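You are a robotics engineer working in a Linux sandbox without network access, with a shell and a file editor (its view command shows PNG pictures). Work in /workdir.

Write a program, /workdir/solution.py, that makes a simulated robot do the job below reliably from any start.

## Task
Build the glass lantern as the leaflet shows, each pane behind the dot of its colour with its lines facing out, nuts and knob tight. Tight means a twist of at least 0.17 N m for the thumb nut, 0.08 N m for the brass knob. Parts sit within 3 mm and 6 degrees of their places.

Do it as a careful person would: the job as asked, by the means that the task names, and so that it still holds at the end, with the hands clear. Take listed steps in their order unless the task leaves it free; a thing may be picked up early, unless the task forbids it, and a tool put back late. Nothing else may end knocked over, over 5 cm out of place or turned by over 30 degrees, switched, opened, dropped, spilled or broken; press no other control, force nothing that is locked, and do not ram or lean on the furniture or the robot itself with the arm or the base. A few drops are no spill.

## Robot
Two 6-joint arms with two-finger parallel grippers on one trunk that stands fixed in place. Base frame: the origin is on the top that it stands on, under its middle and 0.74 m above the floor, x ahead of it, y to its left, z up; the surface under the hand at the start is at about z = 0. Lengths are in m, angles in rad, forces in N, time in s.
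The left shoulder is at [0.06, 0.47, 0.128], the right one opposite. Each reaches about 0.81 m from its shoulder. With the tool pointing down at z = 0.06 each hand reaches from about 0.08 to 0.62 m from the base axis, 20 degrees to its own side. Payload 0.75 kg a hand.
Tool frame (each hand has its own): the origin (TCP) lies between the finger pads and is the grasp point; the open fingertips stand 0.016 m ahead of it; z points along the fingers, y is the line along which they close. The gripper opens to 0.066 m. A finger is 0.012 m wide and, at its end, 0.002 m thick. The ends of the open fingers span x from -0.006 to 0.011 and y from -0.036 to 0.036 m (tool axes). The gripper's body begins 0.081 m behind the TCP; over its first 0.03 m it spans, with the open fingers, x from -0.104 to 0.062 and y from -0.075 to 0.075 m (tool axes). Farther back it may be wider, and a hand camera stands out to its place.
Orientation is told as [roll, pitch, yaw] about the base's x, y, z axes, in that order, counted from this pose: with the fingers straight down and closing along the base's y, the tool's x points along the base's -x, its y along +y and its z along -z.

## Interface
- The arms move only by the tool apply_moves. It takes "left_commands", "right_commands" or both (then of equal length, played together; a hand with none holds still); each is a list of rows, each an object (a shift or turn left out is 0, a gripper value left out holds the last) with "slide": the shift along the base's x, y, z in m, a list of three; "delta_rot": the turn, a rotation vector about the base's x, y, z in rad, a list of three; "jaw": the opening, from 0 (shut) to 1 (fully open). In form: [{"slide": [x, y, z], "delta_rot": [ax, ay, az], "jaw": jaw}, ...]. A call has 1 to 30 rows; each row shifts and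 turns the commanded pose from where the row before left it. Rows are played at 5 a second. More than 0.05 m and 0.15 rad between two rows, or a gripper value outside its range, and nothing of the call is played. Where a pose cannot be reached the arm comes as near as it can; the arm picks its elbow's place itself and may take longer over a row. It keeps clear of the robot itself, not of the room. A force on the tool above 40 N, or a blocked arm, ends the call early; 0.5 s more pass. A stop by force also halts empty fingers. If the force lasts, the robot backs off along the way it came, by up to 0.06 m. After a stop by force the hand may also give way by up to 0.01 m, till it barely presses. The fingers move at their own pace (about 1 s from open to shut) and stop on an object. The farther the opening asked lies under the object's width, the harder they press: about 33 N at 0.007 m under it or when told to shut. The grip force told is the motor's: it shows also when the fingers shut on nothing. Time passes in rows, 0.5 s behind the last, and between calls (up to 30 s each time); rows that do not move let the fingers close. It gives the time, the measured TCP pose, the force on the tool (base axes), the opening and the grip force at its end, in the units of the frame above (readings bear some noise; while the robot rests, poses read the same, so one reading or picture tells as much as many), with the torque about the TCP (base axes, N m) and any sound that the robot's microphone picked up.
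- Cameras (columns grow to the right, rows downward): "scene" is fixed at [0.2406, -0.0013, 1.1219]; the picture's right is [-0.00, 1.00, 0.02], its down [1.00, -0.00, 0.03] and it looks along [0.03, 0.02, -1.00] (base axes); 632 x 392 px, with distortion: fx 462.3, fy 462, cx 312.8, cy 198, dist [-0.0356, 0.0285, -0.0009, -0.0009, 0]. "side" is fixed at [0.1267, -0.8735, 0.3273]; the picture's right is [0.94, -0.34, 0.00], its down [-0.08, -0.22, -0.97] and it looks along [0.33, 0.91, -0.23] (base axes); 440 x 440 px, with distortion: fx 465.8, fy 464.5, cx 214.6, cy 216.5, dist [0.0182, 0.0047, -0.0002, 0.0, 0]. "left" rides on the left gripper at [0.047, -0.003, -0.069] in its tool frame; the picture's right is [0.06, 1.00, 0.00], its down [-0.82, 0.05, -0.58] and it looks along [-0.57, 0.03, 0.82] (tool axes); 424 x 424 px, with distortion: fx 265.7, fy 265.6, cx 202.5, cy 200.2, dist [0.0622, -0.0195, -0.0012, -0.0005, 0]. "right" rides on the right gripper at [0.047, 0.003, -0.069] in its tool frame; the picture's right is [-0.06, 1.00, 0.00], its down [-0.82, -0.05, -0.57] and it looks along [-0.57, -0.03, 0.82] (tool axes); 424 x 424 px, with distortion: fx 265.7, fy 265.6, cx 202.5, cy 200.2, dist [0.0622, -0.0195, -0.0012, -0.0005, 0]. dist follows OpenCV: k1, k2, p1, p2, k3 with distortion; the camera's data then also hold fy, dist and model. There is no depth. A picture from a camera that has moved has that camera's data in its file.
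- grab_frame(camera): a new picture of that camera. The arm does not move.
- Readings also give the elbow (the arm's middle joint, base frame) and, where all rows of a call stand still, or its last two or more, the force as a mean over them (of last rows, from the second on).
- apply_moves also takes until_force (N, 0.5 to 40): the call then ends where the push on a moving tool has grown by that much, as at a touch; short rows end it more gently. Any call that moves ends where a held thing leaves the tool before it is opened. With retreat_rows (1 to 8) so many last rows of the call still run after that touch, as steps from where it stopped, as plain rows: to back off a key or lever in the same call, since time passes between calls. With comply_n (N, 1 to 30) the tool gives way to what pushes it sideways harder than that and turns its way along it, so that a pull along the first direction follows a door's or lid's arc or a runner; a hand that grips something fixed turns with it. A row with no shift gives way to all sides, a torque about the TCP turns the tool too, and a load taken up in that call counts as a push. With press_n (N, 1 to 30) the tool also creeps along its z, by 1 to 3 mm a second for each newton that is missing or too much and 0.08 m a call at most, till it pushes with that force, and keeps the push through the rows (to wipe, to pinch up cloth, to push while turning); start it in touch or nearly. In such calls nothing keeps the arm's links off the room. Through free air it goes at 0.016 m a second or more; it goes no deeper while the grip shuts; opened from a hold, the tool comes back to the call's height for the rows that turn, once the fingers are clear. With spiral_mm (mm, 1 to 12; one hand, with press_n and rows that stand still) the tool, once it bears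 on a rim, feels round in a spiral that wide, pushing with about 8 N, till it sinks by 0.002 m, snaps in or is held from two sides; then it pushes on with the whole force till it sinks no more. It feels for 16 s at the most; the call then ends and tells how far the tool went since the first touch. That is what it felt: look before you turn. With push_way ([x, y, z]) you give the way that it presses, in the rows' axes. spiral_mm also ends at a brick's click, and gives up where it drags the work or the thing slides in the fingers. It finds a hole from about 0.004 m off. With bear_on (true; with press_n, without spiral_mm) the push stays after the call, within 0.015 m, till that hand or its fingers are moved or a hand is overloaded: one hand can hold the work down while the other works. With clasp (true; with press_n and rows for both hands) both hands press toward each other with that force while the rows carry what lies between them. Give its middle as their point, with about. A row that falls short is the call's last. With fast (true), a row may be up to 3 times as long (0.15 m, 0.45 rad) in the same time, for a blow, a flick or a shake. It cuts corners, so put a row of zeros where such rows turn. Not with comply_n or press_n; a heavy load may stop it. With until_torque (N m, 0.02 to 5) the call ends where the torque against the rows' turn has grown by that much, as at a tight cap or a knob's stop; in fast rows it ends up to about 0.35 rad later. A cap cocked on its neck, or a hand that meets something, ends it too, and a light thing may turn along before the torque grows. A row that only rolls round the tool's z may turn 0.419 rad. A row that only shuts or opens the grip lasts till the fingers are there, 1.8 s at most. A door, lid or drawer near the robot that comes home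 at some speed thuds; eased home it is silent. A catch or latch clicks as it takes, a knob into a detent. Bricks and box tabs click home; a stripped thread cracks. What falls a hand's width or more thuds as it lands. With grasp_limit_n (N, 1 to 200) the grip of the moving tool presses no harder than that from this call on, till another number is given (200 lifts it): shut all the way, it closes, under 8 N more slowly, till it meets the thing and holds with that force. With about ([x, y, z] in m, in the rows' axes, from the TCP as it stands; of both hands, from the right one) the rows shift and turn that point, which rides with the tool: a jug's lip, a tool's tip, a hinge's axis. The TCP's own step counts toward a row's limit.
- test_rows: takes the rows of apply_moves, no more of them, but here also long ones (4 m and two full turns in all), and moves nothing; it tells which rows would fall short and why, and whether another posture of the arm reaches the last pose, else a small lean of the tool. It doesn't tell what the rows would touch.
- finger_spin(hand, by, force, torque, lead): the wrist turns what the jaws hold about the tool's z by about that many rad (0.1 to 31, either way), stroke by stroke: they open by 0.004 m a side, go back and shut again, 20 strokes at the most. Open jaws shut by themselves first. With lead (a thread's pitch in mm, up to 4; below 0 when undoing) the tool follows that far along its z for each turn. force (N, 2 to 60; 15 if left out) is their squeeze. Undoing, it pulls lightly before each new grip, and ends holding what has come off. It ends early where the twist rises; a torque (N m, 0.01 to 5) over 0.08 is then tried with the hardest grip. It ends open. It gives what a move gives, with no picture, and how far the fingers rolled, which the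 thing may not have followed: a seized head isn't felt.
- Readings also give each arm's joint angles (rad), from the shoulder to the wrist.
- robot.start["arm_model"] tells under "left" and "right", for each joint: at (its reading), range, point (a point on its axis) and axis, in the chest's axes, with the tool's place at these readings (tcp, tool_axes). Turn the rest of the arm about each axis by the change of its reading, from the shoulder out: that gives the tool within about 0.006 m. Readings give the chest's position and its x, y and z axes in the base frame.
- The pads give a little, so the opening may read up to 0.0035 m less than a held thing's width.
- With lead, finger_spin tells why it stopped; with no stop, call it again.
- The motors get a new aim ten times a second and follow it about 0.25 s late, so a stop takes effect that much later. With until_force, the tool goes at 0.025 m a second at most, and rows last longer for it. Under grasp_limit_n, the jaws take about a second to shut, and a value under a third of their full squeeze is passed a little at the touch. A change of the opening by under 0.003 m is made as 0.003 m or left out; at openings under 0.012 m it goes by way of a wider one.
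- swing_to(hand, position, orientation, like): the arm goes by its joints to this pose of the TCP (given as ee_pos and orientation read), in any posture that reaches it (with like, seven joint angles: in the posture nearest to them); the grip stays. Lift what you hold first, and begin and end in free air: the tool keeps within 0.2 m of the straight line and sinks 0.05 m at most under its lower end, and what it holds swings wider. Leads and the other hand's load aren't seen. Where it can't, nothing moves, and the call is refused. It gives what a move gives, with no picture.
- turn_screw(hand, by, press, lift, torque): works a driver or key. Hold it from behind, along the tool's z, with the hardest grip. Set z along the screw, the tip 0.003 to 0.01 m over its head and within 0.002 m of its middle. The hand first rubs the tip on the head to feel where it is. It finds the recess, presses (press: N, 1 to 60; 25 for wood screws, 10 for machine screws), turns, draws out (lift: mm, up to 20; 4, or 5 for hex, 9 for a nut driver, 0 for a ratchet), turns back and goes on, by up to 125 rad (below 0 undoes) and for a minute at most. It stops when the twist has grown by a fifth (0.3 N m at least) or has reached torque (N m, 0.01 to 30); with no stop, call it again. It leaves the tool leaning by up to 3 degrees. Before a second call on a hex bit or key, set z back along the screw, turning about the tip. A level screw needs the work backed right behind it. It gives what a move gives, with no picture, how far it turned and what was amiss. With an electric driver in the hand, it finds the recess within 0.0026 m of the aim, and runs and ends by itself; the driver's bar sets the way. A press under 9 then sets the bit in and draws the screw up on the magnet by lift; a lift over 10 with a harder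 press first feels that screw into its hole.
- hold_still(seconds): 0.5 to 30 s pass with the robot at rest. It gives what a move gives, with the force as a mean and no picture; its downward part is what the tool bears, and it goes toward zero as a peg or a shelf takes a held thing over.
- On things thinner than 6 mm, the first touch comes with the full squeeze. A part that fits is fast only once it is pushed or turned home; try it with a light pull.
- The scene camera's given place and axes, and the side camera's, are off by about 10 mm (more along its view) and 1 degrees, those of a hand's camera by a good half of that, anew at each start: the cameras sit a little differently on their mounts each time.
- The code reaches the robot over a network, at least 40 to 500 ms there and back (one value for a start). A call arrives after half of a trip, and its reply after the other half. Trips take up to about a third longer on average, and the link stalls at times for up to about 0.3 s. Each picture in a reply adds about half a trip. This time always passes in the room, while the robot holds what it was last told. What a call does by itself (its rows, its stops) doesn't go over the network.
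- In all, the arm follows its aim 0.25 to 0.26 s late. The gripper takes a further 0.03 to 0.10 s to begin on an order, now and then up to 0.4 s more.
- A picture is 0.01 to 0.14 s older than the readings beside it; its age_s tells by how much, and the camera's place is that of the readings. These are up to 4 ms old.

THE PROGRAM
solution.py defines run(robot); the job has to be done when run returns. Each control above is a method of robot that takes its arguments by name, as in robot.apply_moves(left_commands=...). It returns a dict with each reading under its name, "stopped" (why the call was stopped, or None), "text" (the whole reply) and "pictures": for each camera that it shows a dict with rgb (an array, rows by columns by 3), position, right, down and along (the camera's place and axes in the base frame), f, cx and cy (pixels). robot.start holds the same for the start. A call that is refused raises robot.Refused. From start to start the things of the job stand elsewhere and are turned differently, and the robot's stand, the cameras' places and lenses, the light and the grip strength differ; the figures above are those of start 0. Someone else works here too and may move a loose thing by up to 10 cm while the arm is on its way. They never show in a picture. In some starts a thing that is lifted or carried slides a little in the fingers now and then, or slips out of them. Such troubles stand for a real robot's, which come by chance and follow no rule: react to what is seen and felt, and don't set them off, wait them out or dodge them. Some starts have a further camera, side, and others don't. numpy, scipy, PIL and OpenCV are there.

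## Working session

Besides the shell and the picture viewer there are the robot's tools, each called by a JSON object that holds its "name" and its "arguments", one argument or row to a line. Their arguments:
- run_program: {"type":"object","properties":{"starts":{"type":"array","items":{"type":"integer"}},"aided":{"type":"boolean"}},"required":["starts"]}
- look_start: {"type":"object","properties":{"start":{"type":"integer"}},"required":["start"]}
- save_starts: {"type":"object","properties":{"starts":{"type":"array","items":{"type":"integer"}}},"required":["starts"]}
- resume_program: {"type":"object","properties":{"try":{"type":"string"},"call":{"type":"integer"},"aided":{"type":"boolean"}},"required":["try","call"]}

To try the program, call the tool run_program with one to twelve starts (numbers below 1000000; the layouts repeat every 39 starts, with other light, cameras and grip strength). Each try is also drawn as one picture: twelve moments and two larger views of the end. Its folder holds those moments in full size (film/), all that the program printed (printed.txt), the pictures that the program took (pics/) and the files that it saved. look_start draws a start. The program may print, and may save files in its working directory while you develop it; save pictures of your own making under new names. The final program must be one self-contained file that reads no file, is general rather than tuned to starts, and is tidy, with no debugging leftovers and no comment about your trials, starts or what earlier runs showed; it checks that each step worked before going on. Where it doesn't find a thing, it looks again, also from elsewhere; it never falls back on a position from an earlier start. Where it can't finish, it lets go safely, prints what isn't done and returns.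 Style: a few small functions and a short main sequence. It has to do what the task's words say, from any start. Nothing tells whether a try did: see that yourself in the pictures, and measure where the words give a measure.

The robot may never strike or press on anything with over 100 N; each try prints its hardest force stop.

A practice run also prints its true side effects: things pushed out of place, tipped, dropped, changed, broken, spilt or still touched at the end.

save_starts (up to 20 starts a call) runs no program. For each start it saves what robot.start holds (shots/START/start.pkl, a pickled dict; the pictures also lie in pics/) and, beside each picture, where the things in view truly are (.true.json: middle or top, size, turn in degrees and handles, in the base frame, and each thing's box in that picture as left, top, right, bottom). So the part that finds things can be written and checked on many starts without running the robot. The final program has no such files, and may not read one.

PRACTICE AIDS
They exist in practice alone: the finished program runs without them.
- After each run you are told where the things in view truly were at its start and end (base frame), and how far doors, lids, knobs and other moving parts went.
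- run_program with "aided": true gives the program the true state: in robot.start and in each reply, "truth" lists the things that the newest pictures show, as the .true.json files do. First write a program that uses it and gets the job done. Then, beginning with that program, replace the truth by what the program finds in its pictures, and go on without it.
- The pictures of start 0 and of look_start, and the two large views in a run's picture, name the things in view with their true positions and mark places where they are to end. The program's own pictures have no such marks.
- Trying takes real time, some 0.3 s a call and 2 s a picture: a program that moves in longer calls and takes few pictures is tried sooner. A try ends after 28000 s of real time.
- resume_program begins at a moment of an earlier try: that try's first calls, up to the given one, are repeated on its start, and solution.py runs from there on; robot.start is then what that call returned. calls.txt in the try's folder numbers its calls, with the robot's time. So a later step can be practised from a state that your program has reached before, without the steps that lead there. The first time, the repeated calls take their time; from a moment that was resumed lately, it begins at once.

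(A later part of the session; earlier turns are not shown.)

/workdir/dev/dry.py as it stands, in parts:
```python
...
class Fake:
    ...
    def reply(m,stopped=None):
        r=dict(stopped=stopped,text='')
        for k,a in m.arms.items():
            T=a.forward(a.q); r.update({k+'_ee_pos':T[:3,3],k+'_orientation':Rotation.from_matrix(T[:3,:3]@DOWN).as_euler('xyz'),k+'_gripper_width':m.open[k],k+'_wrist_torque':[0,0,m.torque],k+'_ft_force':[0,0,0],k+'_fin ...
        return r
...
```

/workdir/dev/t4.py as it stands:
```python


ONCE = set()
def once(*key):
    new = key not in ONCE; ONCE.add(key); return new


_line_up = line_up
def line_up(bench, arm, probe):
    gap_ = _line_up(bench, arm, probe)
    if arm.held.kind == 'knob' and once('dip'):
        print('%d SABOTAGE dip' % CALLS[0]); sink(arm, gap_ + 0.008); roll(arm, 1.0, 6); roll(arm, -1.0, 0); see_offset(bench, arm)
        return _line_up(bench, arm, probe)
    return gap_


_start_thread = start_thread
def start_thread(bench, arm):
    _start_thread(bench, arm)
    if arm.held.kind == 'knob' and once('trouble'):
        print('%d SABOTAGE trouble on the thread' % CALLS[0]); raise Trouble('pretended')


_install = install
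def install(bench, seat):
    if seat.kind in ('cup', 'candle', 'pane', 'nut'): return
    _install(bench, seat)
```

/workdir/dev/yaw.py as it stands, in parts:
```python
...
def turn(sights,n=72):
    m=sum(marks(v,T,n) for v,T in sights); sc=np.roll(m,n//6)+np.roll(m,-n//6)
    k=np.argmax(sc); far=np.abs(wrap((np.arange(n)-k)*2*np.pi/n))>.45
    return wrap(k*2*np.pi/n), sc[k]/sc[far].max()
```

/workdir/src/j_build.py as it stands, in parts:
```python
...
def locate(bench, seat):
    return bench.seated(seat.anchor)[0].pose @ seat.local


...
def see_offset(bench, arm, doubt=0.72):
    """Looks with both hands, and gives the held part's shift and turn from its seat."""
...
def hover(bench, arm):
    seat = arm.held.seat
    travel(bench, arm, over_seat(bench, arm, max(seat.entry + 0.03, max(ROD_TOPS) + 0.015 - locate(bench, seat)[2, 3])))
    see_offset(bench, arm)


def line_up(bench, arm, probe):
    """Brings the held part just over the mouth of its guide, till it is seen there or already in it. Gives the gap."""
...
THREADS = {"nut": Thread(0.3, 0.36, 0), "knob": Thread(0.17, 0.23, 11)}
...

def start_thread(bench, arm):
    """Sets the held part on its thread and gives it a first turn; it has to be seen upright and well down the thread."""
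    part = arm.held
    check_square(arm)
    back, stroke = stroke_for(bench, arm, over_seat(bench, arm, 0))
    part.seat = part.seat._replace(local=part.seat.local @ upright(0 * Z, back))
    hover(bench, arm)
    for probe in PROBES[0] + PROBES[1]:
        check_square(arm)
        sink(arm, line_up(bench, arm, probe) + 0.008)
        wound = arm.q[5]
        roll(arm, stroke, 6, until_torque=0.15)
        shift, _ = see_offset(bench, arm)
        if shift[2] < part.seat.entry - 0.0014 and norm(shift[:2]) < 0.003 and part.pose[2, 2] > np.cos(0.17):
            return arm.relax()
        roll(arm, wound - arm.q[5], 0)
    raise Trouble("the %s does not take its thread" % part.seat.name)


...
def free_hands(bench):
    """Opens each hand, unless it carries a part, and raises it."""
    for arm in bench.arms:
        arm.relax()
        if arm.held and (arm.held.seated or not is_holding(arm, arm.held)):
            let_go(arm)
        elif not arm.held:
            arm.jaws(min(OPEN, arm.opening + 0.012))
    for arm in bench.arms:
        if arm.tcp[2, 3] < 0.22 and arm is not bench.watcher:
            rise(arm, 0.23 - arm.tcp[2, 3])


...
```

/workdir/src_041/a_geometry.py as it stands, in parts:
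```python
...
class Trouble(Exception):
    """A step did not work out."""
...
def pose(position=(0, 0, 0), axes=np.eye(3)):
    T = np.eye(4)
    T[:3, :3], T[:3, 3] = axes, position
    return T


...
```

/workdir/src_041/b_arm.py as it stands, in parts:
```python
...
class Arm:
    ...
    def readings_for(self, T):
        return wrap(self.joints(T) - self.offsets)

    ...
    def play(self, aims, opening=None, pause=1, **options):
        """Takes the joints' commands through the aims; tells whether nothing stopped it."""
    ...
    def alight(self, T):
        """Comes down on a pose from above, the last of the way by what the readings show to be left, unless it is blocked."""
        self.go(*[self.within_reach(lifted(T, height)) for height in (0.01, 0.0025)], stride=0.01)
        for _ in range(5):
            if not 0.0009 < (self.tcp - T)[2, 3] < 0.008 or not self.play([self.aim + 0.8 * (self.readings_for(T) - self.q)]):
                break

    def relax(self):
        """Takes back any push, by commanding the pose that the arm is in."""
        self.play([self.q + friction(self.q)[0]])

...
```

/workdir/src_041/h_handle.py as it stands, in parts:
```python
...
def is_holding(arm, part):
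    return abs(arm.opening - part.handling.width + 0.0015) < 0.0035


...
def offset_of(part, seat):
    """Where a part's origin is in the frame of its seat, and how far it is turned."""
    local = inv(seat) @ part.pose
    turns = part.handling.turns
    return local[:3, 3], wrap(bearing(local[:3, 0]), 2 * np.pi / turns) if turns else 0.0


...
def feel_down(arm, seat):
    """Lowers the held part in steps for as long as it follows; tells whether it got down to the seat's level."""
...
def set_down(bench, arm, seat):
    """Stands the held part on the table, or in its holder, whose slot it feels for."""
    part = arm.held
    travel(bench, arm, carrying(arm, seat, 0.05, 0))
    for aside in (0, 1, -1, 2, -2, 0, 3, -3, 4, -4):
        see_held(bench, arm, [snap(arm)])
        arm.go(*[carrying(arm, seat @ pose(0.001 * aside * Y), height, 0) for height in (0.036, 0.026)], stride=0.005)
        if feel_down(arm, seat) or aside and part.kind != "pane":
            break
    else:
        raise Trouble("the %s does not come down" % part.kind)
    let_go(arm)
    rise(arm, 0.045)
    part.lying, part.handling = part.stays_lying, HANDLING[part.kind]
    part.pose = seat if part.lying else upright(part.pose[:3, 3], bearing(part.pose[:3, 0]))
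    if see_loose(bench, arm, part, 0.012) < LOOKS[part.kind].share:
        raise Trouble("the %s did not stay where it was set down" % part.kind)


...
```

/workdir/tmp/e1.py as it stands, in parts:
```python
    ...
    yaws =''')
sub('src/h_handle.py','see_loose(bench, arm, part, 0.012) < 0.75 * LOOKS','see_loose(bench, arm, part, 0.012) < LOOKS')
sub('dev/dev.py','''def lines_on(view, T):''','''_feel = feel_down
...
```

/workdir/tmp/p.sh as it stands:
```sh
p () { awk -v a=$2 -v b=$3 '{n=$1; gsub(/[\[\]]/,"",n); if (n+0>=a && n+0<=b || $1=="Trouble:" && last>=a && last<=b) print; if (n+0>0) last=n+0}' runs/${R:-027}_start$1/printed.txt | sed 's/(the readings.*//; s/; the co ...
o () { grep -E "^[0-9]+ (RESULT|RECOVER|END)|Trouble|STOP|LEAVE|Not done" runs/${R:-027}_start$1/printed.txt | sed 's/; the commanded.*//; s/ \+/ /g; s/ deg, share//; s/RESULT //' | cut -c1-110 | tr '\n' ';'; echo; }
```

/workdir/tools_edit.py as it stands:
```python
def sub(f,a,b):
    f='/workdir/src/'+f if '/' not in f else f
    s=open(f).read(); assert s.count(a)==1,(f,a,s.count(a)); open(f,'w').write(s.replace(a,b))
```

```bash
cd /workdir && cat > tmp/e.py <<'E'
from tools_edit import sub
sub('src/b_arm.py','''            if not 0.0009 < (self.tcp - T)[2, 3] < 0.008 or not self.play([self.aim + 0.8 * (self.readings_for(T) - self.q)]):
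                break
''','''            lagging = 0.0009 < (self.tcp - T)[2, 3] < 0.008 and self.reply[self.side + "_ft_force"][2] < 16
            if not lagging or not self.play([self.aim + 0.8 * (self.readings_for(T) - self.q)]):
                break
''')
sub('src/h_handle.py','''        if feel_down(arm, seat) or aside and part.kind != "pane":
''','''        if feel_down(arm, seat) or aside and part.kind != "pane" and (part.pose - seat)[2, 3] < 0.03:
''')
sub('dev/t4.py','''    if arm.held.kind == 'knob' and once('trouble'):''','''    if arm.held.kind == 'knob' and (once('trouble') or once('trouble 2')):''')
E
./py tmp/e.py; ./build.sh dev/hooks.py dev/dev.py dev/t4.py; rm -rf src_042; cp -r src src_042; for s in 225 227 7 114; do awk '/SABOTAGE dip/{f=1} f&&/grip knob/{exit} f' runs/041_start$s/printed.txt | sed 's/ \+/ /g; s/ tilt.*//; s/(the readings.*//' | cut -c1-100 | head -24; echo; done 2>/dev/null | sed -n 26,110p
```

```text
2388 solution.py
500 SABOTAGE dip
 502 roll 1.00 did 0.99 moved [-0.4 -1. -0.3] torque 0.07 [1.5 3.8 9. ] 0.0238
 503 roll -1.00 did -1.00 moved [-0.3 -0.1 0.6] torque -0.06 [-1.8 -1.9 -5.8] 0.0238
 505 M line_up 0.77/85 L 0.85/499 off -0.9 0.8 5.6 0.0
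 508 M line_up 0.76/86 L 0.69/515 off 0.6 2.1 10.5 0.0
 511 M line_up 0.71/84 L 0.69/522 off 0.5 -0.2 11.2 0.0
 511 fit held/line_up knob 0.71 n[25, 59] -0.1 -0.0 0.1 -0.2 0.3 -0.0
 511 M line_up 0.71/83 L 0.68/522 off 0.6 -0.2 11.3 0.0
 511 LINED probe [0. 0.] off [ 0.62 -0.15 3.32] turn 0.0
 514 roll 5.06 did 5.05 moved [-0.9 -0.9 -1.3] torque 0.05 [ 2.7 10.7 12.2] 0.0238
 516 M start_thread 0.80/78 L 0.82/487 off -0.6 -0.2 5.5 0.0
517 SABOTAGE trouble on the thread
Trouble: pretended
517 RECOVER
521 ---- knob
 525 WATCH left d 0.250 dip 0.29 skew -0.26 along -0.44 lean 0.92 (3.6s)
 527 M hover 0.80/74 L 0.60/554 off 0.3 1.2 38.5 0.0
 530 M line_up 0.60/74 L 0.67/523 off 0.0 0.8 10.4 0.0
 530 fit held/line_up knob 0.61 n[23, 51] 0.0 -0.0 -0.0 0.0 -0.1 0.0
 530 M line_up 0.60/74 L 0.67/523 off 0.1 0.8 10.3 0.0
 533 M line_up 0.63/73 L 0.66/526 off -0.4 0.9 10.5 0.0
 533 fit held/line_up knob 0.62 n[22, 48] -1.0 -0.5 1.1 -2.9 5.6 0.0
 533 M line_up 0.73/70 L 0.66/527 off 0.6 1.2 11.7 0.0
 536 M line_up 0.59/73 L 0.64/517 off 0.1 -0.5 12.8 0.0

391 SABOTAGE dip
 393 roll 1.00 did 1.00 moved [-0.1 -0.2 -0.4] torque 0.04 [ 3. 13.2 15.5] 0.024
 394 roll -1.00 did -0.99 moved [0. 0.1 0.3] torque -0.01 [-0.5 1. -1.7] 0.024
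 396 M line_up 0.83/96 L 0.88/624 off 0.1 -0.2 5.5 0.0
 399 M line_up 0.87/95 L 0.85/646 off 0.3 -0.7 10.7 0.0
 399 LINED probe [0. 0.] off [ 0.3 -0.66 2.71] turn 0.0
 402 roll 5.24 did 5.24 moved [-0. -0.5 -2.1] torque 0.02 [ 2.1 10.2 12.6] 0.024
 404 M start_thread 0.83/82 L 0.83/628 off -0.4 -0.1 4.2 0.0
405 SABOTAGE trouble on the thread
Trouble: pretended
405 RECOVER
409 ---- knob
 413 WATCH left d 0.250 dip 0.30 skew -0.26 along -0.56 lean 0.76 (3.5s)
 415 M hover 0.77/77 L 0.70/658 off -0.7 2.2 39.8 0.0
 418 M line_up 0.85/78 L 0.74/628 off -1.2 0.2 14.1 0.0
 421 M line_up 0.75/77 L 0.79/638 off 0.3 -0.2 10.1 0.0
 421 LINED probe [0. 0.] off [ 0.32 -0.22 2.09] turn 0.0
 424 roll 5.25 did 5.24 moved [ 0.5 -1.1 -2.3] torque 0.03 [1.7 5.5 9.3] 0.024
 426 M start_thread 0.80/103 L 0.85/612 off -0.9 0.2 4.0 0.0
 433 M close_in 0.83/124 L 0.88/598 off -0.5 -0.1 4.1 0.0

541 SABOTAGE dip
 543 roll 1.00 did 1.00 moved [-0.2 -0.9 -1. ] torque 0.05 [ -3.2 -12.3 -0.4] 0.0237
 544 roll -1.00 did -0.99 moved [-0.1 0.1 0.8] torque 0.00 [-0.4 -4.3 -2.8] 0.0237
 546 M line_up 0.79/87 L 0.85/646 off -0.2 0.2 6.0 0.0
 549 M line_up 0.75/86 L 0.83/649 off 0.6 -0.4 11.0 0.0
 549 LINED probe [0. 0.] off [ 0.59 -0.41 2.99] turn 0.0
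 [551] STOP apply_moves stopped in row 30 (right hand): the torque grew by the amount asked; the com
 551 roll 5.14 did 3.98 moved [-3.1 0. -1.5] torque -0.08 [ -4.1 -14.3 -9.9] 0.0237
 553 M start_thread 0.71/75 L 0.84/621 off 0.2 -0.1 4.5 0.0
 553 fit held/start_thread knob 0.75 n[25, 49] 0.4 -0.2 0.1 -0.4 -1.2 0.0
 553 M start_thread 0.75/74 L 0.84/621 off -0.4 0.0 4.6 0.0
554 SABOTAGE trouble on the thread
Trouble: pretended
554 RECOVER
558 ---- knob
 562 WATCH left d 0.251 dip 0.30 skew -0.24 along -0.46 lean 0.76 (3.6s)
 564 M hover 0.84/76 L 0.72/685 off 2.9 3.6 34.0 0.0
 567 M line_up 0.79/76 L 0.75/652 off 0.2 0.0 8.0 0.0
 567 LINED probe [0. 0.] off [0.2 0.03 0.03] turn 0.0
 570 roll 5.13 did 5.13 moved [-0.9 -0.1 -2.9] torque 0.03 [ 4.3 13.2 12.1] 0.0237
 572 M start_thread 0.77/105 L 0.84/624 off -0.0 0.0 4.0 0.0
 583 M close_in 0.84/135 L 0.84/667 off 0.1 -0.2 4.3 0.0
 587 M close_in 0.83/133 L 0.83/664 off 0.0 -0.3 4.4 0.0
 591 M close_in 0.75/137 L 0.83/662 off 0.1 -0.4 4.2 0.0
```

{"name": "run_program", "arguments": {
  "starts": [225,24],
  "aided": true
}}

```text
start 225: the program ran to its end; ended at 1930 s after 976 calls; force stops 11, the hardest at 46 N; side effects: lantern cowl is still touched; lantern finial is still touched; picture: runs/042_start225/film.png
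truly, at the start (base frame, m): slate lantern base middle [0.354, 0.016, 0.072], turned 77.0 degrees; grooved post middle [0.254, 0.336, 0.067], turned -20.0 degrees; grooved post middle [0.232, 0.275, 0.067], turned -20.0 degrees; grooved post middle [0.209, 0.214, 0.067], turned -20.0 degrees; grooved post middle [0.31, 0.315, 0.067], turned -20.0 degrees; grooved post middle [0.288, 0.254, 0.067], turned -20.0 degrees; grooved post middle [0.265, 0.193, 0.067], turned -20.0 degrees; red pane middle [0.254, -0.325, 0.062], turned 175.0 degrees; orange pane middle [0.264, -0.205, 0.062], turned 175.0 degrees; yellow pane middle [0.247, -0.404, 0.062], turned 175.0 degrees; green pane middle [0.261, -0.245, 0.062], turned 175.0 degrees; blue pane middle [0.25, -0.365, 0.062], turned 175.0 degrees; purple pane middle [0.257, -0.285, 0.062], turned 175.0 degrees; glass candle cup middle [0.174, -0.086, 0.016], turned 47.0 degrees; votive candle middle [0.531, -0.379, 0.025], turned 142.0 degrees; top ring middle [0.524, 0.362, 0.02], turned -112.0 degrees
truly, at the end (base frame, m): slate lantern base middle [0.226, -0.035, 0.072], turned 88.0 degrees; grooved post middle [0.289, -0.002, 0.073], turned 27.0 degrees; grooved post middle [0.162, -0.068, 0.073], turned -153.0 degrees; grooved post middle [0.223, -0.107, 0.073], turned -93.0 degrees; grooved post middle [0.229, 0.037, 0.073], turned 88.0 degrees; grooved post middle [0.165, 0.004, 0.073], turned 147.0 degrees; grooved post middle [0.286, -0.073, 0.073], turned -33.0 degrees; red pane middle [0.254, -0.325, 0.062], turned 175.0 degrees; orange pane middle [0.264, -0.205, 0.062], turned 175.0 degrees; yellow pane middle [0.247, -0.404, 0.062], turned 175.0 degrees; green pane middle [0.261, -0.245, 0.062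], turned 175.0 degrees; blue pane middle [0.25, -0.365, 0.062], turned 175.0 degrees; purple pane middle [0.257, -0.285, 0.062], turned 175.0 degrees; glass candle cup middle [0.111, -0.191, 0.016], turned 52.0 degrees; votive candle middle [0.531, -0.379, 0.025], turned 142.0 degrees; top ring middle [0.225, -0.035, 0.13], turned -152.0 degrees
 the tool passed its limit at 40 N (the readings are from after the stop); the commanded pose is now the measured one
915 RECOVER
  924 fit held/set_down knob 0.79 n[72] -0.1 0.3 -0.1 0.3 0.2 -0.0
  927 FEEL False 3.6 4.6 42.7 2.7 -0.3 -2.0 [-3.6 -1.5  3.7]
  928 fit held/set_down knob 0.79 n[71] -0.0 -0.1 -0.0 -1.4 -0.1 -0.0
  931 FEEL False 3.8 5.7 42.3 2.6 -0.3 -1.9 [-4.5 -1.1  8.9]
  932 fit held/set_down knob 0.80 n[70] -0.0 -0.1 0.1 -1.1 -0.2 -0.0
  935 FEEL False 4.3 6.4 42.1 2.6 -0.7 -1.8 [-0.3 -1.1 13. ]
  936 fit held/set_down knob 0.82 n[69] 0.0 -0.3 0.1 -1.2 -0.2 -0.0
  939 FEEL False 5.4 6.7 42.1 2.0 -1.0 -1.2 [-5.5 -1.1 15.8]
  940 fit held/set_down knob 0.82 n[69] 0.0 -0.1 0.0 -1.0 -0.1 -0.0
  943 FEEL False 5.1 5.3 42.0 2.1 -1.3 -1.2 [ 6.6  1.1 23.2]
  944 fit held/set_down knob 0.80 n[68] -0.0 -0.1 0.0 -0.9 -0.0 -0.0
  [945] STOP apply_moves stopped in row 5 (right hand): the force on the tool passed its limit at 40 N (the readings are from after the stop); the commanded pose is now the measured one
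Trouble: stopped in row 5 (right hand): the force on the tool passed its limit at 40 N (the readings are from after the stop); the commanded pose is now the measured one
945 RECOVER
  951 fit held/set_down knob 0.89 n[68] 0.4 -0.4 -0.0 0.2 -0.0 -0.0
  954 FEEL False 0.9 1.8 42.4 0.9 0.0 -0.8 [-0.7 -0.4  4.8]
  955 fit held/set_down knob 0.87 n[69] -0.0 0.0 0.0 0.3 0.1 0.0
  958 FEEL False 3.0 4.2 42.4 1.2 -0.2 -1.3 [-14.   -3.    8.2]
  959 fit held/set_down knob 0.87 n[69] -0.0 -0.0 0.0 0.2 0.2 0.0
  [960] STOP apply_moves stopped in row 5 (right hand): the force on the tool passed its limit at 43 N (the readings are from after the stop); the commanded pose is now the measured one
Trouble: stopped in row 5 (right hand): the force on the tool passed its limit at 43 N (the readings are from after the stop); the commanded pose is now the measured one
960 RECOVER
  971 fit held/set_down knob 0.81 n[69] -0.1 -0.1 -0.2 0.0 -0.1 -0.0
  974 FEEL False 4.7 -0.4 42.4 -2.0 -1.5 1.8 [-0.1  0.8  6.7]
  975 fit held/set_down knob 0.79 n[68] -0.2 0.3 0.3 0.6 0.4 0.0
  [976] STOP apply_moves stopped in row 6 (right hand): the force on the tool passed its limit at 40 N (the readings are from after the stop); the commanded pose is now the measured one
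Trouble: stopped in row 6 (right hand): the force on the tool passed its limit at 40 N (the readings are from after the stop); the commanded pose is now the measured one
Not done: the hands are not parked
976 END

start 24: the program ran to its end; ended at 1516 s after 844 calls; force stops 11, the hardest at 41 N; side effects: lantern cowl is still touched; lantern finial is still touched; picture: runs/042_start24/film.png
truly, at the start (base frame, m): slate lantern base middle [0.181, 0.02, 0.072], turned 12.0 degrees; grooved post middle [0.261, 0.353, 0.067], turned -19.0 degrees; grooved post middle [0.24, 0.292, 0.067], turned -19.0 degrees; grooved post middle [0.219, 0.23, 0.067], turned -19.0 degrees; grooved post middle [0.318, 0.334, 0.067], turned -19.0 degrees; grooved post middle [0.297, 0.272, 0.067], turned -19.0 degrees; grooved post middle [0.276, 0.211, 0.067], turned -19.0 degrees; red pane middle [0.305, -0.322, 0.062], turned 170.0 degrees; orange pane middle [0.326, -0.203, 0.062], turned 170.0 degrees; yellow pane middle [0.291, -0.4, 0.062], turned 170.0 degrees; green pane middle [0.319, -0.243, 0.062], turned 170.0 degrees; blue pane middle [0.298, -0.361, 0.062], turned 170.0 degrees; purple pane middle [0.312, -0.282, 0.062], turned 170.0 degrees; glass candle cup middle [0.444, 0.044, 0.016], turned 136.0 degrees; votive candle middle [0.166, -0.177, 0.025], turned -35.0 degrees; top ring middle [0.596, 0.352, 0.02], turned -107.0 degrees
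truly, at the end (base frame, m): slate lantern base middle [0.193, -0.025, 0.072], turned 1.0 degrees; grooved post middle [0.155, 0.037, 0.073], turned 121.0 degrees; grooved post middle [0.231, -0.086, 0.073], turned -59.0 degrees; grooved post middle [0.121, -0.027, 0.073], turned -179.0 degrees; grooved post middle [0.228, 0.039, 0.073], turned 62.0 degrees; grooved post middle [0.265, -0.023, 0.073], turned 1.0 degrees; grooved post middle [0.158, -0.088, 0.073], turned -118.0 degrees; red pane middle [0.305, -0.322, 0.062], turned 170.0 degrees; orange pane middle [0.326, -0.203, 0.062], turned 170.0 degrees; yellow pane middle [0.291, -0.4, 0.062], turned 170.0 degrees; green pane middle [0.319, -0.243, 0.062], turned 170.0 degrees; blue pane middle [0.298, -0.361, 0.062], turned 170.0 degrees; purple pane middle [0.312, -0.282, 0.062], turned 170.0 degrees; glass candle cup middle [0.444, 0.044, 0.016], turned 136.0 degrees; votive candle middle [0.166, -0.177, 0.025], turned -35.0 degrees; top ring middle [0.192, -0.025, 0.13], turned -178.0 degrees
e
778 RECOVER
  788 fit held/set_down knob 0.81 n[69] -0.2 0.4 -0.2 -0.2 0.1 0.0
  791 FEEL False 0.7 -2.3 41.5 1.8 -0.9 -1.1 [-8.5  1.8  5.1]
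  792 fit held/set_down knob 0.76 n[69] -0.1 -0.3 0.2 -0.5 0.3 -0.0
  795 FEEL False 1.9 -1.7 41.8 1.3 -1.2 -1.5 [ 4.2 -1.9  9.5]
  796 fit held/set_down knob 0.81 n[68] -0.0 -0.2 0.1 -0.4 0.3 -0.0
  799 FEEL False 4.6 -0.9 41.6 1.0 -1.0 -0.9 [11.8 -5.8 14. ]
  800 fit held/set_down knob 0.80 n[68] -0.0 -0.0 0.0 -0.1 0.3 0.0
  803 FEEL False 4.1 0.2 41.8 0.8 -1.9 -1.0 [-4.8  0.  15.8]
  804 fit held/set_down knob 0.78 n[69] -0.1 0.1 0.1 0.2 0.3 0.0
  [805] STOP apply_moves stopped in row 5 (right hand): the force on the tool passed its limit at 40 N (the readings are from after the stop); the commanded pose is now the measured one
Trouble: stopped in row 5 (right hand): the force on the tool passed its limit at 40 N (the readings are from after the stop); the commanded pose is now the measured one
805 RECOVER
  812 fit held/set_down knob 0.89 n[68] 0.3 0.3 -0.1 -0.1 -0.2 0.0
  815 FEEL False 0.4 2.6 41.9 -0.9 -0.5 0.8 [14.8  3.4  8.2]
  816 fit held/set_down knob 0.87 n[69] -0.1 0.2 0.1 -0.4 1.0 -0.0
  819 FEEL False 0.5 2.2 42.1 -0.6 -0.5 1.1 [10.   3.4 12.6]
  820 fit held/set_down knob 0.85 n[70] 0.0 0.1 -0.1 -0.5 1.0 -0.0
  [821] STOP apply_moves stopped in row 6 (right hand): the force on the tool passed its limit at 40 N (the readings are from after the stop); the commanded pose is now the measured one
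Trouble: stopped in row 6 (right hand): the force on the tool passed its limit at 40 N (the readings are from after the stop); the commanded pose is now the measured one
821 RECOVER
  831 fit held/set_down knob 0.86 n[70] -0.1 0.2 -0.3 -0.4 0.0 -0.0
  834 FEEL False 2.9 -0.3 42.0 -1.5 -1.2 1.5 [0.3 0.4 5. ]
  835 fit held/set_down knob 0.89 n[68] -0.2 0.2 0.0 1.2 0.8 0.0
  838 FEEL False 4.7 -0.2 42.2 -1.3 -1.7 1.8 [ 5.5  7.1 10.8]
  839 fit held/set_down knob 0.85 n[68] -0.2 0.2 0.1 1.2 0.8 0.0
  842 FEEL False 5.3 -0.3 41.7 -0.6 -1.7 1.5 [ 4.7  6.1 13.3]
  843 fit held/set_down knob 0.84 n[68] -0.2 0.1 0.1 0.4 0.5 0.0
  [844] STOP apply_moves stopped in row 6 (right hand): the force on the tool passed its limit at 41 N (the readings are from after the stop); the commanded pose is now the measured one
Trouble: stopped in row 6 (right hand): the force on the tool passed its limit at 41 N (the readings are from after the stop); the commanded pose is now the measured one
Not done: the hands are not parked
844 END
```

```bash
cd /workdir && for s in 24 225; do awk '/---- knob/{f=1} f' runs/042_start$s/printed.txt | grep -E "SABOT|Trouble|RECOVER|----|FEEL|LINED|start_thread|Not" | sed 's/ \+/ /g; s/ tilt.*//; s/(the readings.*//' | cut -c1-100 | head -48; echo; done
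```

```text
509 ---- knob
 536 LINED probe [0. 0.] off [-0.07 0.86 3.89] turn 0.0
536 SABOTAGE dip
 547 LINED probe [0. 0.] off [-0.21 0.68 3.96] turn 0.0
 551 M start_thread 0.81/83 L 0.90/603 off -0.2 0.3 5.5 0.0
552 SABOTAGE trouble on the thread
Trouble: pretended
552 RECOVER
556 ---- knob
 567 LINED probe [0. 0.] off [0.58 0.31 0.23] turn 0.0
 572 M start_thread 0.77/106 L 0.85/466 off 0.2 -0.3 4.9 0.0
573 SABOTAGE trouble on the thread
Trouble: pretended
573 RECOVER
 583 FEEL False 3.7 2.3 39.9 0.7 -1.7 0.2 [3.6 1.2 3.6]
 587 FEEL False 5.3 2.8 39.8 0.6 -2.6 0.1 [ 9.9 3.2 10.5]
 591 FEEL False 5.3 2.4 39.1 1.0 -2.6 -0.0 [-9.5 -2.9 3.2]
 595 FEEL False 6.8 2.5 39.0 0.7 -2.4 -0.2 [-5.5 0.1 7.8]
 599 FEEL False 7.3 1.8 40.0 1.0 -2.5 0.1 [-2.8 -0.3 13.1]
 603 FEEL False 8.6 1.7 38.0 0.7 -2.3 -0.2 [ 2.5 2.1 17.3]
 607 FEEL False 7.2 0.8 33.2 0.2 -2.0 -0.6 [ 8.5 1.3 19.2]
Trouble: stopped in row 6 (right hand): the force on the tool passed its limit at 41 N 
609 RECOVER
613 ---- knob
Trouble: the knob has tipped in the fingers
613 RECOVER
 621 FEEL False 8.7 1.1 42.3 0.3 -3.2 0.3 [-4. -0.5 1.1]
 625 FEEL False 9.4 1.5 42.4 0.3 -3.1 -0.2 [4.2 1.1 7.8]
 629 FEEL False 9.0 1.4 42.5 0.5 -3.0 0.2 [ 5.2 1.5 14.1]
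 633 FEEL False 10.0 1.6 42.0 0.8 -3.5 -0.4 [ 5.4 2.4 12.6]
Trouble: stopped in row 7 (right hand): the force on the tool passed its limit at 40 N 
635 RECOVER
639 ---- knob
Trouble: the knob has tipped in the fingers
639 RECOVER
 647 FEEL False 7.2 2.4 42.4 1.3 -2.7 -1.9 [ 2.1 -1.9 7.9]
 651 FEEL False 9.1 3.3 42.2 1.6 -2.9 -1.5 [ 1.6 -3.9 13.2]
 655 FEEL False 9.1 3.1 42.2 1.5 -2.7 -1.3 [-3.8 0.7 11.7]
 659 FEEL False 7.5 3.4 41.8 1.5 -2.8 -1.4 [-6.3 -0.6 16.3]
Trouble: stopped in row 6 (right hand): the force on the tool passed its limit at 40 N 
662 RECOVER
666 ---- knob
Trouble: the knob has tipped in the fingers
Not done: knob
 675 FEEL False 0.8 2.8 42.1 -0.3 -0.8 1.1 [3.5 2.2 4.8]
 679 FEEL False 1.0 2.8 42.1 -0.4 -0.6 1.5 [ 9.1 7.2 11.5]
Trouble: stopped in row 5 (right hand): the force on the tool passed its limit at 40 N 
681 RECOVER

713 ---- knob
 734 LINED probe [0. 0.] off [0.27 0.51 2.21] turn 0.0
734 SABOTAGE dip
 748 LINED probe [0. 0.] off [-0.38 0.39 6.89] turn 0.0
 753 M start_thread 0.69/86 L 0.87/526 off 0.2 0.3 4.3 0.0
 753 fit held/start_thread knob 0.74 n[29, 57] -0.1 -0.1 0.1 -0.4 -0.2 0.0
 753 M start_thread 0.74/87 L 0.87/527 off 0.0 0.4 4.5 0.0
754 SABOTAGE trouble on the thread
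Trouble: pretended
754 RECOVER
758 ---- knob
 770 LINED probe [0. 0.] off [-0.27 -0.2 4.62] turn 0.0
 775 M start_thread 0.79/106 L 0.89/489 off 0.6 -0.0 3.6 0.0
776 SABOTAGE trouble on the thread
Trouble: pretended
776 RECOVER
 786 FEEL False 3.8 2.1 41.5 1.0 -2.1 -0.1 [10.9 8. 7.9]
 790 FEEL False 5.1 3.3 41.1 1.2 -2.1 -0.1 [8. 4.5 7.8]
 794 FEEL False 6.0 4.3 40.4 1.6 -2.5 -0.1 [1.6 0.1 7.3]
 798 FEEL False 6.6 4.5 39.6 1.7 -2.5 -0.1 [ 5.1 4.2 12.3]
 802 FEEL False 5.1 3.3 40.9 1.7 -2.6 0.0 [ 0.8 0.8 13.2]
 807 FEEL False 6.4 4.3 34.3 1.5 -2.3 -0.2 [-2.1 -2.9 14.2]
Trouble: stopped in row 6 (right hand): the force on the tool passed its limit at 46 N 
809 RECOVER
813 ---- knob
Trouble: the knob has tipped in the fingers
813 RECOVER
 821 FEEL False 10.7 3.6 43.2 1.3 -3.8 0.2 [-1.5 -0.1 10. ]
Trouble: stopped in row 6 (right hand): the force on the tool passed its limit at 40 N 
823 RECOVER
827 ---- knob
Trouble: the knob has tipped in the fingers
827 RECOVER
 835 FEEL False 10.3 1.8 43.0 0.3 -4.0 1.1 [-7.3 -1.1 11. ]
 839 FEEL False 11.6 3.0 42.9 -0.0 -3.5 2.1 [ 4.8 -0.2 6.4]
Trouble: stopped in row 7 (right hand): the force on the tool passed its limit at 40 N 
841 RECOVER
845 ---- knob
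Trouble: the knob has tipped in the fingers
Not done: knob
 853 FEEL False 5.1 3.2 42.6 1.8 -1.7 -1.9 [-7. -2.8 9.2]
 857 FEEL False 7.7 3.9 42.5 1.9 -1.7 -1.8 [-1.1 -1. 13. ]
 861 FEEL False 8.1 3.6 42.2 2.2 -1.9 -1.8 [-3.6 -1.9 19.2]
Trouble: stopped in row 6 (right hand): the force on the tool passed its limit at 40 N 
863 RECOVER
 876 FEEL False 1.4 2.3 42.7 -0.4 -1.1 1.8 [1.5 3.9 7.7]
 880 FEEL False 3.4 1.8 42.5 -0.9 -1.2 2.9 [ 1. 4. 12.6]
 884 FEEL False 6.3 1.0 42.7 -0.3 -0.9 1.9 [-1.9 2.5 18.2]
```

```bash
cd /workdir && cat > tmp/e.py <<'E'
from tools_edit import sub
sub('src/h_handle.py',''' and part.kind != "pane" and (part.pose - seat)[2, 3] < 0.03:
''',''' and part.kind != "pane":
''')
sub('src/j_build.py','''def start_thread(bench, arm):
    """Sets the held part on its thread and gives it a first turn; it has to be seen upright and well down the thread."""
''','''def on_thread(bench, part):
    """Whether a nut or the knob, as last seen, is upright and well down its thread."""
    if part.kind not in THREADS or not part.seat:
        return False
    shift, _ = offset_of(part, locate(bench, part.seat))
    return shift[2] < part.seat.entry - 0.0014 and norm(shift[:2]) < 0.003 and part.pose[2, 2] > np.cos(0.17)


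def start_thread(bench, arm):
    """Sets the held part on its thread and gives it a first turn."""
''')
sub('src/j_build.py','''        shift, _ = see_offset(bench, arm)
        if shift[2] < part.seat.entry - 0.0014 and norm(shift[:2]) < 0.003 and part.pose[2, 2] > np.cos(0.17):
            return arm.relax()
''','''        see_offset(bench, arm)
        if on_thread(bench, part):
            return arm.relax()
''')
sub('src/j_build.py','''        if arm.held and (arm.held.seated or not is_holding(arm, arm.held)):''','''        if arm.held and (arm.held.seated or on_thread(bench, arm.held) or not is_holding(arm, arm.held)):''')
E
./py tmp/e.py
cat > dev/t4.py <<'E'


ONCE = set()
def once(*key):
    new = key not in ONCE; ONCE.add(key); return new


_start_thread = start_thread
def start_thread(bench, arm):
    if arm.held.kind == 'knob' and once('early'): raise Trouble('pretended early')
    _start_thread(bench, arm)
    if once(arm.held.kind):
        print('%d SABOTAGE trouble on the thread' % CALLS[0]); raise Trouble('pretended')


_install = install
def install(bench, seat):
    if seat.kind in ('cup', 'candle', 'pane') or seat.name in ('thumb nut 2', 'thumb nut 3'): return
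    _install(bench, seat)
E
./build.sh dev/hooks.py dev/dev.py dev/t4.py; rm -rf src_043; cp -r src src_043; diff -r src_040 src
```

```text
2388 solution.py
diff -r src_040/b_arm.py src/b_arm.py
197c197,198
<             if not 0.0009 < (self.tcp - T)[2, 3] < 0.008 or not self.play([self.aim + 0.8 * (self.readings_for(T) - self.q)]):
---
>             lagging = 0.0009 < (self.tcp - T)[2, 3] < 0.008 and self.reply[self.side + "_ft_force"][2] < 16
>             if not lagging or not self.play([self.aim + 0.8 * (self.readings_for(T) - self.q)]):
diff -r src_040/j_build.py src/j_build.py
122a123,125
>     for mark, found in zip(marks, hits[1:]):
>         if mark.kind == "cap" and share_of(found) < 0.62:  # It may hang on the knob, and has to go back to the middle.
>             mark.pose = locate(bench, mark.seat)
160c163
<     """Brings the held part just over the mouth of its guide, till the picture shows it there. Gives the gap."""
---
>     """Brings the held part just over the mouth of its guide, till it is seen there or already in it. Gives the gap."""
167c170
<         if miss < play * (1 + attempt / 8):
---
>         if miss < play * (1 + attempt / 8) or shift[2] < seat.entry - 0.001:
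324a328,335
> def on_thread(bench, part):
>     """Whether a nut or the knob, as last seen, is upright and well down its thread."""
>     if part.kind not in THREADS or not part.seat:
>         return False
>     shift, _ = offset_of(part, locate(bench, part.seat))
>     return shift[2] < part.seat.entry - 0.0014 and norm(shift[:2]) < 0.003 and part.pose[2, 2] > np.cos(0.17)
> 
> 
326c337
<     """Sets the held part on its thread and gives it a first turn; it has to be seen upright and well down the thread."""
---
>     """Sets the held part on its thread and gives it a first turn."""
337,338c348,349
<         shift, _ = see_offset(bench, arm)
<         if shift[2] < part.seat.entry - 0.0014 and norm(shift[:2]) < 0.003 and part.pose[2, 2] > np.cos(0.17):
---
>         see_offset(bench, arm)
>         if on_thread(bench, part):
399c410
<         if arm.held and (arm.held.seated or not is_holding(arm, arm.held)):
---
>         if arm.held and (arm.held.seated or on_thread(bench, arm.held) or not is_holding(arm, arm.held)):
```

{"name": "run_program", "arguments": {
  "starts": [225,24],
  "aided": true
}}

```text
start 225: the program ran to its end; ended at 1971 s after 1050 calls; force stops 0; side effects: none; picture: runs/043_start225/film.png
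truly, at the start (base frame, m): slate lantern base middle [0.354, 0.016, 0.072], turned 77.0 degrees; grooved post middle [0.254, 0.336, 0.067], turned -20.0 degrees; grooved post middle [0.232, 0.275, 0.067], turned -20.0 degrees; grooved post middle [0.209, 0.214, 0.067], turned -20.0 degrees; grooved post middle [0.31, 0.315, 0.067], turned -20.0 degrees; grooved post middle [0.288, 0.254, 0.067], turned -20.0 degrees; grooved post middle [0.265, 0.193, 0.067], turned -20.0 degrees; red pane middle [0.254, -0.325, 0.062], turned 175.0 degrees; orange pane middle [0.264, -0.205, 0.062], turned 175.0 degrees; yellow pane middle [0.247, -0.404, 0.062], turned 175.0 degrees; green pane middle [0.261, -0.245, 0.062], turned 175.0 degrees; blue pane middle [0.25, -0.365, 0.062], turned 175.0 degrees; purple pane middle [0.257, -0.285, 0.062], turned 175.0 degrees; glass candle cup middle [0.174, -0.086, 0.016], turned 47.0 degrees; votive candle middle [0.531, -0.379, 0.025], turned 142.0 degrees; top ring middle [0.524, 0.362, 0.02], turned -112.0 degrees
truly, at the end (base frame, m): slate lantern base middle [0.226, -0.034, 0.072], turned 86.0 degrees; grooved post middle [0.29, -0.003, 0.073], turned 26.0 degrees; grooved post middle [0.161, -0.065, 0.073], turned -155.0 degrees; grooved post middle [0.22, -0.107, 0.073], turned -94.0 degrees; grooved post middle [0.231, 0.037, 0.073], turned 87.0 degrees; grooved post middle [0.166, 0.006, 0.073], turned 145.0 degrees; grooved post middle [0.285, -0.075, 0.073], turned -34.0 degrees; red pane middle [0.254, -0.325, 0.062], turned 175.0 degrees; orange pane middle [0.264, -0.205, 0.062], turned 175.0 degrees; yellow pane middle [0.247, -0.404, 0.062], turned 175.0 degrees; green pane middle [0.261, -0.245, 0.062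], turned 175.0 degrees; blue pane middle [0.25, -0.365, 0.062], turned 175.0 degrees; purple pane middle [0.257, -0.285, 0.062], turned 175.0 degrees; glass candle cup middle [0.111, -0.191, 0.016], turned 47.0 degrees; votive candle middle [0.531, -0.379, 0.025], turned 142.0 degrees; top ring middle [0.226, -0.035, 0.13], turned -154.0 degrees
0.07 [-2.6 -3.9 -1.9] 0.0238
  908 M close_in 0.73/108 L 0.88/484 off -0.1 -0.3 3.1 0.0 tilt 0.0 0.0 | part 1.1 0.3 -0.1 | base -0.1 0.1 -0.0 -0.1 | cam -0.1 0.4 -0.0
  912 M close_in 0.78/98 L 0.87/482 off 0.0 -0.6 3.9 0.0 tilt 0.0 0.0 | part 0.7 0.1 1.0 | base 0.1 -0.3 0.2 -0.0 | cam 0.1 -0.2 0.2
  917 M close_in 0.75/105 L 0.87/481 off -0.0 -0.5 3.3 0.0 tilt 0.0 0.0 | part 0.5 0.4 -0.7 | base -0.1 0.3 -0.1 0.1 | cam -0.0 0.2 -0.0
  918 grip knob opening 0.0238 off 0.1 0.9 -0.8 h 3.3
  920 roll 5.12 did 5.11 moved [-0.7  0.5 -0.6] torque 0.05 [3.4 8.9 8.7] 0.0238
  931 M close_in 0.74/108 L 0.86/483 off 0.1 -0.4 2.7 0.0 tilt 0.0 0.0 | part 0.6 0.1 0.1 | base 0.2 -0.3 -0.2 -0.0 | cam 0.2 -0.3 -0.2
  934 M close_in 0.71/100 L 0.88/482 off 0.0 -0.6 2.8 0.0 tilt 0.0 0.0 | part 0.5 0.5 0.4 | base -0.2 0.1 0.3 0.0 | cam -0.2 0.1 0.3
  935 grip knob opening 0.0235 off 1.0 0.4 3.4 h 2.8
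  937 roll 5.13 did 5.12 moved [-1.5  0.6 -0.5] torque 0.04 [-4.8 -9.8  0.7] 0.0235
  943 M close_in 0.74/104 L 0.86/485 off 0.1 -0.6 2.1 0.0 tilt 0.0 0.0 | part 1.0 -0.1 -0.0 | base 0.3 -0.0 -0.3 -0.0 | cam 0.2 0.0 -0.2
  947 M close_in 0.69/100 L 0.87/483 off 0.1 -0.5 1.9 0.0 tilt 0.0 0.0 | part 0.3 0.3 -0.1 | base -0.2 0.0 0.0 0.0 | cam -0.2 -0.0 -0.0
  948 grip knob opening 0.0235 off 1.0 0.9 0.4 h 1.9
  974 TIGHT False push 11 did 4.99/5.13 moved -1.7 1.3 -1.9 w 23.8 M 7 2 5 3 4 4 5 4 5 9 5 7 2 5 0 2 6 8 5 5 7 3 6 8 8
  981 M close_in 0.72/104 L 0.87/474 off 0.2 -0.8 1.6 0.0 tilt 0.0 0.0 | part 1.1 0.3 0.4 | base 0.1 -0.1 -0.1 0.0 | cam 0.0 -0.0 -0.1
  985 M close_in 0.71/101 L 0.86/472 off 0.1 -0.7 1.6 0.0 tilt 0.0 0.0 | part 0.7 0.3 0.0 | base 0.1 -0.1 0.1 -0.0 | cam 0.1 -0.1 0.1
  988 M close_in 0.71/106 L 0.88/485 off 0.0 -0.6 1.6 0.0 tilt 0.0 0.0 | part 0.4 0.3 -0.0 | base -0.1 0.1 -0.1 0.0 | cam -0.1 0.1 -0.1
  989 grip knob opening 0.0238 off -0.6 -1.6 -0.3 h 1.6
  1016 TIGHT False push 11 did 5.20/5.24 moved -0.8 -0.0 -1.4 w 23.8 M 5 5 1 0 1 4 2 5 1 5 3 3 6 2 7 5 4 9 2 7 6 6 3 3 4 6
  1024 M close_in 0.67/103 L 0.85/479 off 0.1 -0.8 0.3 0.0 tilt 0.0 0.0 | part -0.7 1.4 -0.6 | base -0.1 -0.0 -0.2 -0.0 | cam 0.1 0.1 -0.3
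  1025 grip knob opening 0.0238 off 0.2 1.4 0.2 h 0.3
  1039 TIGHT True push 11 did 2.38/5.15 moved -1.8 -1.2 -1.2 w 23.8 M 6 5 7 6 2 3 3 5 4 10 20 21 28
  1044 M leave 0.86/162 L 0.89/501 off 0.3 -0.1 -0.6 0.0 tilt 0.0 -0.0 | part 0.4 -0.0 -0.4 | base -0.1 -0.3 0.2 0.3 | cam -0.1 -0.4 0.3
1044 RESULT knob [ 0.3 -0.1 -0.6] 0.0 deg, share 0.86
1050 END

start 24: the program ran to its end; ended at 1817 s after 951 calls; force stops 0; side effects: none; picture: runs/043_start24/film.png
truly, at the start (base frame, m): slate lantern base middle [0.181, 0.02, 0.072], turned 12.0 degrees; grooved post middle [0.261, 0.353, 0.067], turned -19.0 degrees; grooved post middle [0.24, 0.292, 0.067], turned -19.0 degrees; grooved post middle [0.219, 0.23, 0.067], turned -19.0 degrees; grooved post middle [0.318, 0.334, 0.067], turned -19.0 degrees; grooved post middle [0.297, 0.272, 0.067], turned -19.0 degrees; grooved post middle [0.276, 0.211, 0.067], turned -19.0 degrees; red pane middle [0.305, -0.322, 0.062], turned 170.0 degrees; orange pane middle [0.326, -0.203, 0.062], turned 170.0 degrees; yellow pane middle [0.291, -0.4, 0.062], turned 170.0 degrees; green pane middle [0.319, -0.243, 0.062], turned 170.0 degrees; blue pane middle [0.298, -0.361, 0.062], turned 170.0 degrees; purple pane middle [0.312, -0.282, 0.062], turned 170.0 degrees; glass candle cup middle [0.444, 0.044, 0.016], turned 136.0 degrees; votive candle middle [0.166, -0.177, 0.025], turned -35.0 degrees; top ring middle [0.596, 0.352, 0.02], turned -107.0 degrees
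truly, at the end (base frame, m): slate lantern base middle [0.197, -0.015, 0.072], turned 0.0 degrees; grooved post middle [0.16, 0.047, 0.073], turned 120.0 degrees; grooved post middle [0.233, -0.078, 0.073], turned -62.0 degrees; grooved post middle [0.125, -0.016, 0.073], turned 179.0 degrees; grooved post middle [0.233, 0.046, 0.073], turned 59.0 degrees; grooved post middle [0.268, -0.016, 0.073], turned -2.0 degrees; grooved post middle [0.16, -0.078, 0.073], turned -120.0 degrees; red pane middle [0.305, -0.322, 0.062], turned 170.0 degrees; orange pane middle [0.326, -0.203, 0.062], turned 170.0 degrees; yellow pane middle [0.291, -0.4, 0.062], turned 170.0 degrees; green pane middle [0.319, -0.243, 0.062], turned 170.0 degrees; blue pane middle [0.298, -0.361, 0.062], turned 170.0 degrees; purple pane middle [0.312, -0.282, 0.062], turned 170.0 degrees; glass candle cup middle [0.444, 0.044, 0.016], turned 136.0 degrees; votive candle middle [0.166, -0.177, 0.025], turned -35.0 degrees; top ring middle [0.197, -0.016, 0.13], turned 180.0 degrees
11 did 5.10 moved [ 0.   0.5 -1.2] torque 0.07 [ 3.9 14.1 10.7] 0.0235
  832 M close_in 0.71/104 L 0.87/536 off -0.4 -0.1 3.9 0.0 tilt 0.0 0.0 | part 0.3 -0.2 0.1 | base -0.1 -0.2 -0.1 0.0 | cam -0.1 -0.2 -0.1
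  833 grip knob opening 0.0237 off -0.5 0.1 -0.7 h 3.9
  835 roll 5.12 did 5.10 moved [ 0.4 -0.1 -1.3] torque 0.05 [ 3.4 15.9 16.3] 0.0237
  846 M close_in 0.84/110 L 0.85/537 off -0.2 0.1 2.8 0.0 tilt 0.0 0.0 | part 0.4 -0.0 -0.0 | base 0.2 0.1 0.2 -0.1 | cam 0.2 0.0 0.2
  849 M close_in 0.86/99 L 0.85/520 off -0.6 -0.0 3.1 0.0 tilt 0.0 0.0 | part 0.4 0.2 0.0 | base -0.2 0.0 -0.3 0.0 | cam -0.1 0.0 -0.3
  852 M close_in 0.81/99 L 0.85/528 off -0.4 0.1 3.1 0.0 tilt 0.0 0.0 | part 0.7 -0.3 0.1 | base 0.2 -0.3 0.2 -0.0 | cam 0.2 -0.2 0.2
  853 grip knob opening 0.0237 off 1.2 0.5 0.4 h 3.1
  855 roll 5.12 did 5.12 moved [-1.7  1.7 -1.7] torque 0.07 [ -3.3 -10.   -0.2] 0.0237
  861 M close_in 0.79/103 L 0.84/532 off -0.4 0.1 2.3 0.0 tilt 0.0 0.0 | part 0.2 0.3 0.2 | base -0.1 0.2 0.1 -0.0 | cam -0.2 0.2 0.1
  864 M close_in 0.79/98 L 0.85/514 off -0.7 -0.0 2.5 0.0 tilt 0.0 0.0 | part 0.8 0.1 0.0 | base 0.1 -0.1 -0.1 0.0 | cam 0.1 -0.1 -0.1
  872 M close_in 0.77/109 L 0.85/530 off -0.1 0.0 2.2 0.0 tilt 0.0 0.0 | part 0.1 -0.0 -0.2 | base -0.1 0.0 0.2 0.0 | cam -0.1 -0.0 0.1
  876 M close_in 0.77/102 L 0.85/526 off -0.5 0.0 2.4 0.0 tilt 0.0 0.0 | part 0.6 0.3 0.0 | base 0.1 0.2 -0.2 0.0 | cam 0.1 0.2 -0.2
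  877 grip knob opening 0.0235 off -0.8 0.1 1.3 h 2.4
  879 roll 5.13 did 5.12 moved [ 0.3 -0.2 -1.1] torque 0.07 [ 2.6 10.6  9.8] 0.0235
  885 M close_in 0.76/104 L 0.86/527 off -0.4 -0.1 1.5 0.0 tilt 0.0 0.0 | part 0.4 -0.4 -0.1 | base -0.1 -0.4 -0.1 -0.0 | cam -0.1 -0.2 -0.2
  886 grip knob opening 0.0237 off -1.0 0.6 -1.6 h 1.5
  912 TIGHT False push 11 did 4.99/5.11 moved 0.2 -0.3 -2.2 w 23.5 M 4 7 7 5 6 11 6 5 1 4 0 4 7 3 2 5 3 6 3 7 2 7 4 2 4
  923 M close_in 0.84/113 L 0.85/538 off -0.1 0.0 0.4 0.0 tilt 0.0 0.0 | part -0.3 -0.6 -0.2 | base -0.2 -0.6 0.2 0.1 | cam 0.0 0.1 0.2
  927 M close_in 0.76/107 L 0.84/533 off -0.1 -0.0 0.5 0.0 tilt 0.0 0.0 | part 0.0 0.1 0.1 | base -0.1 -0.1 0.0 0.0 | cam -0.1 -0.1 0.1
  928 grip knob opening 0.0237 off 1.1 0.5 1.1 h 0.5
  940 TIGHT True push 11 did 1.97/5.23 moved -0.9 -1.0 -0.9 w 23.7 M 1 4 7 2 2 5 3 12 14 18 38
  945 M leave 0.87/162 L 0.83/580 off -0.2 -0.2 -0.2 0.0 tilt 0.0 -0.0 | part 0.2 -0.0 -0.6 | base 0.3 0.0 -0.4 0.0 | cam 0.4 0.1 -0.4
945 RESULT knob [-0.2 -0.2 -0.2] 0.0 deg, share 0.87
951 END
```

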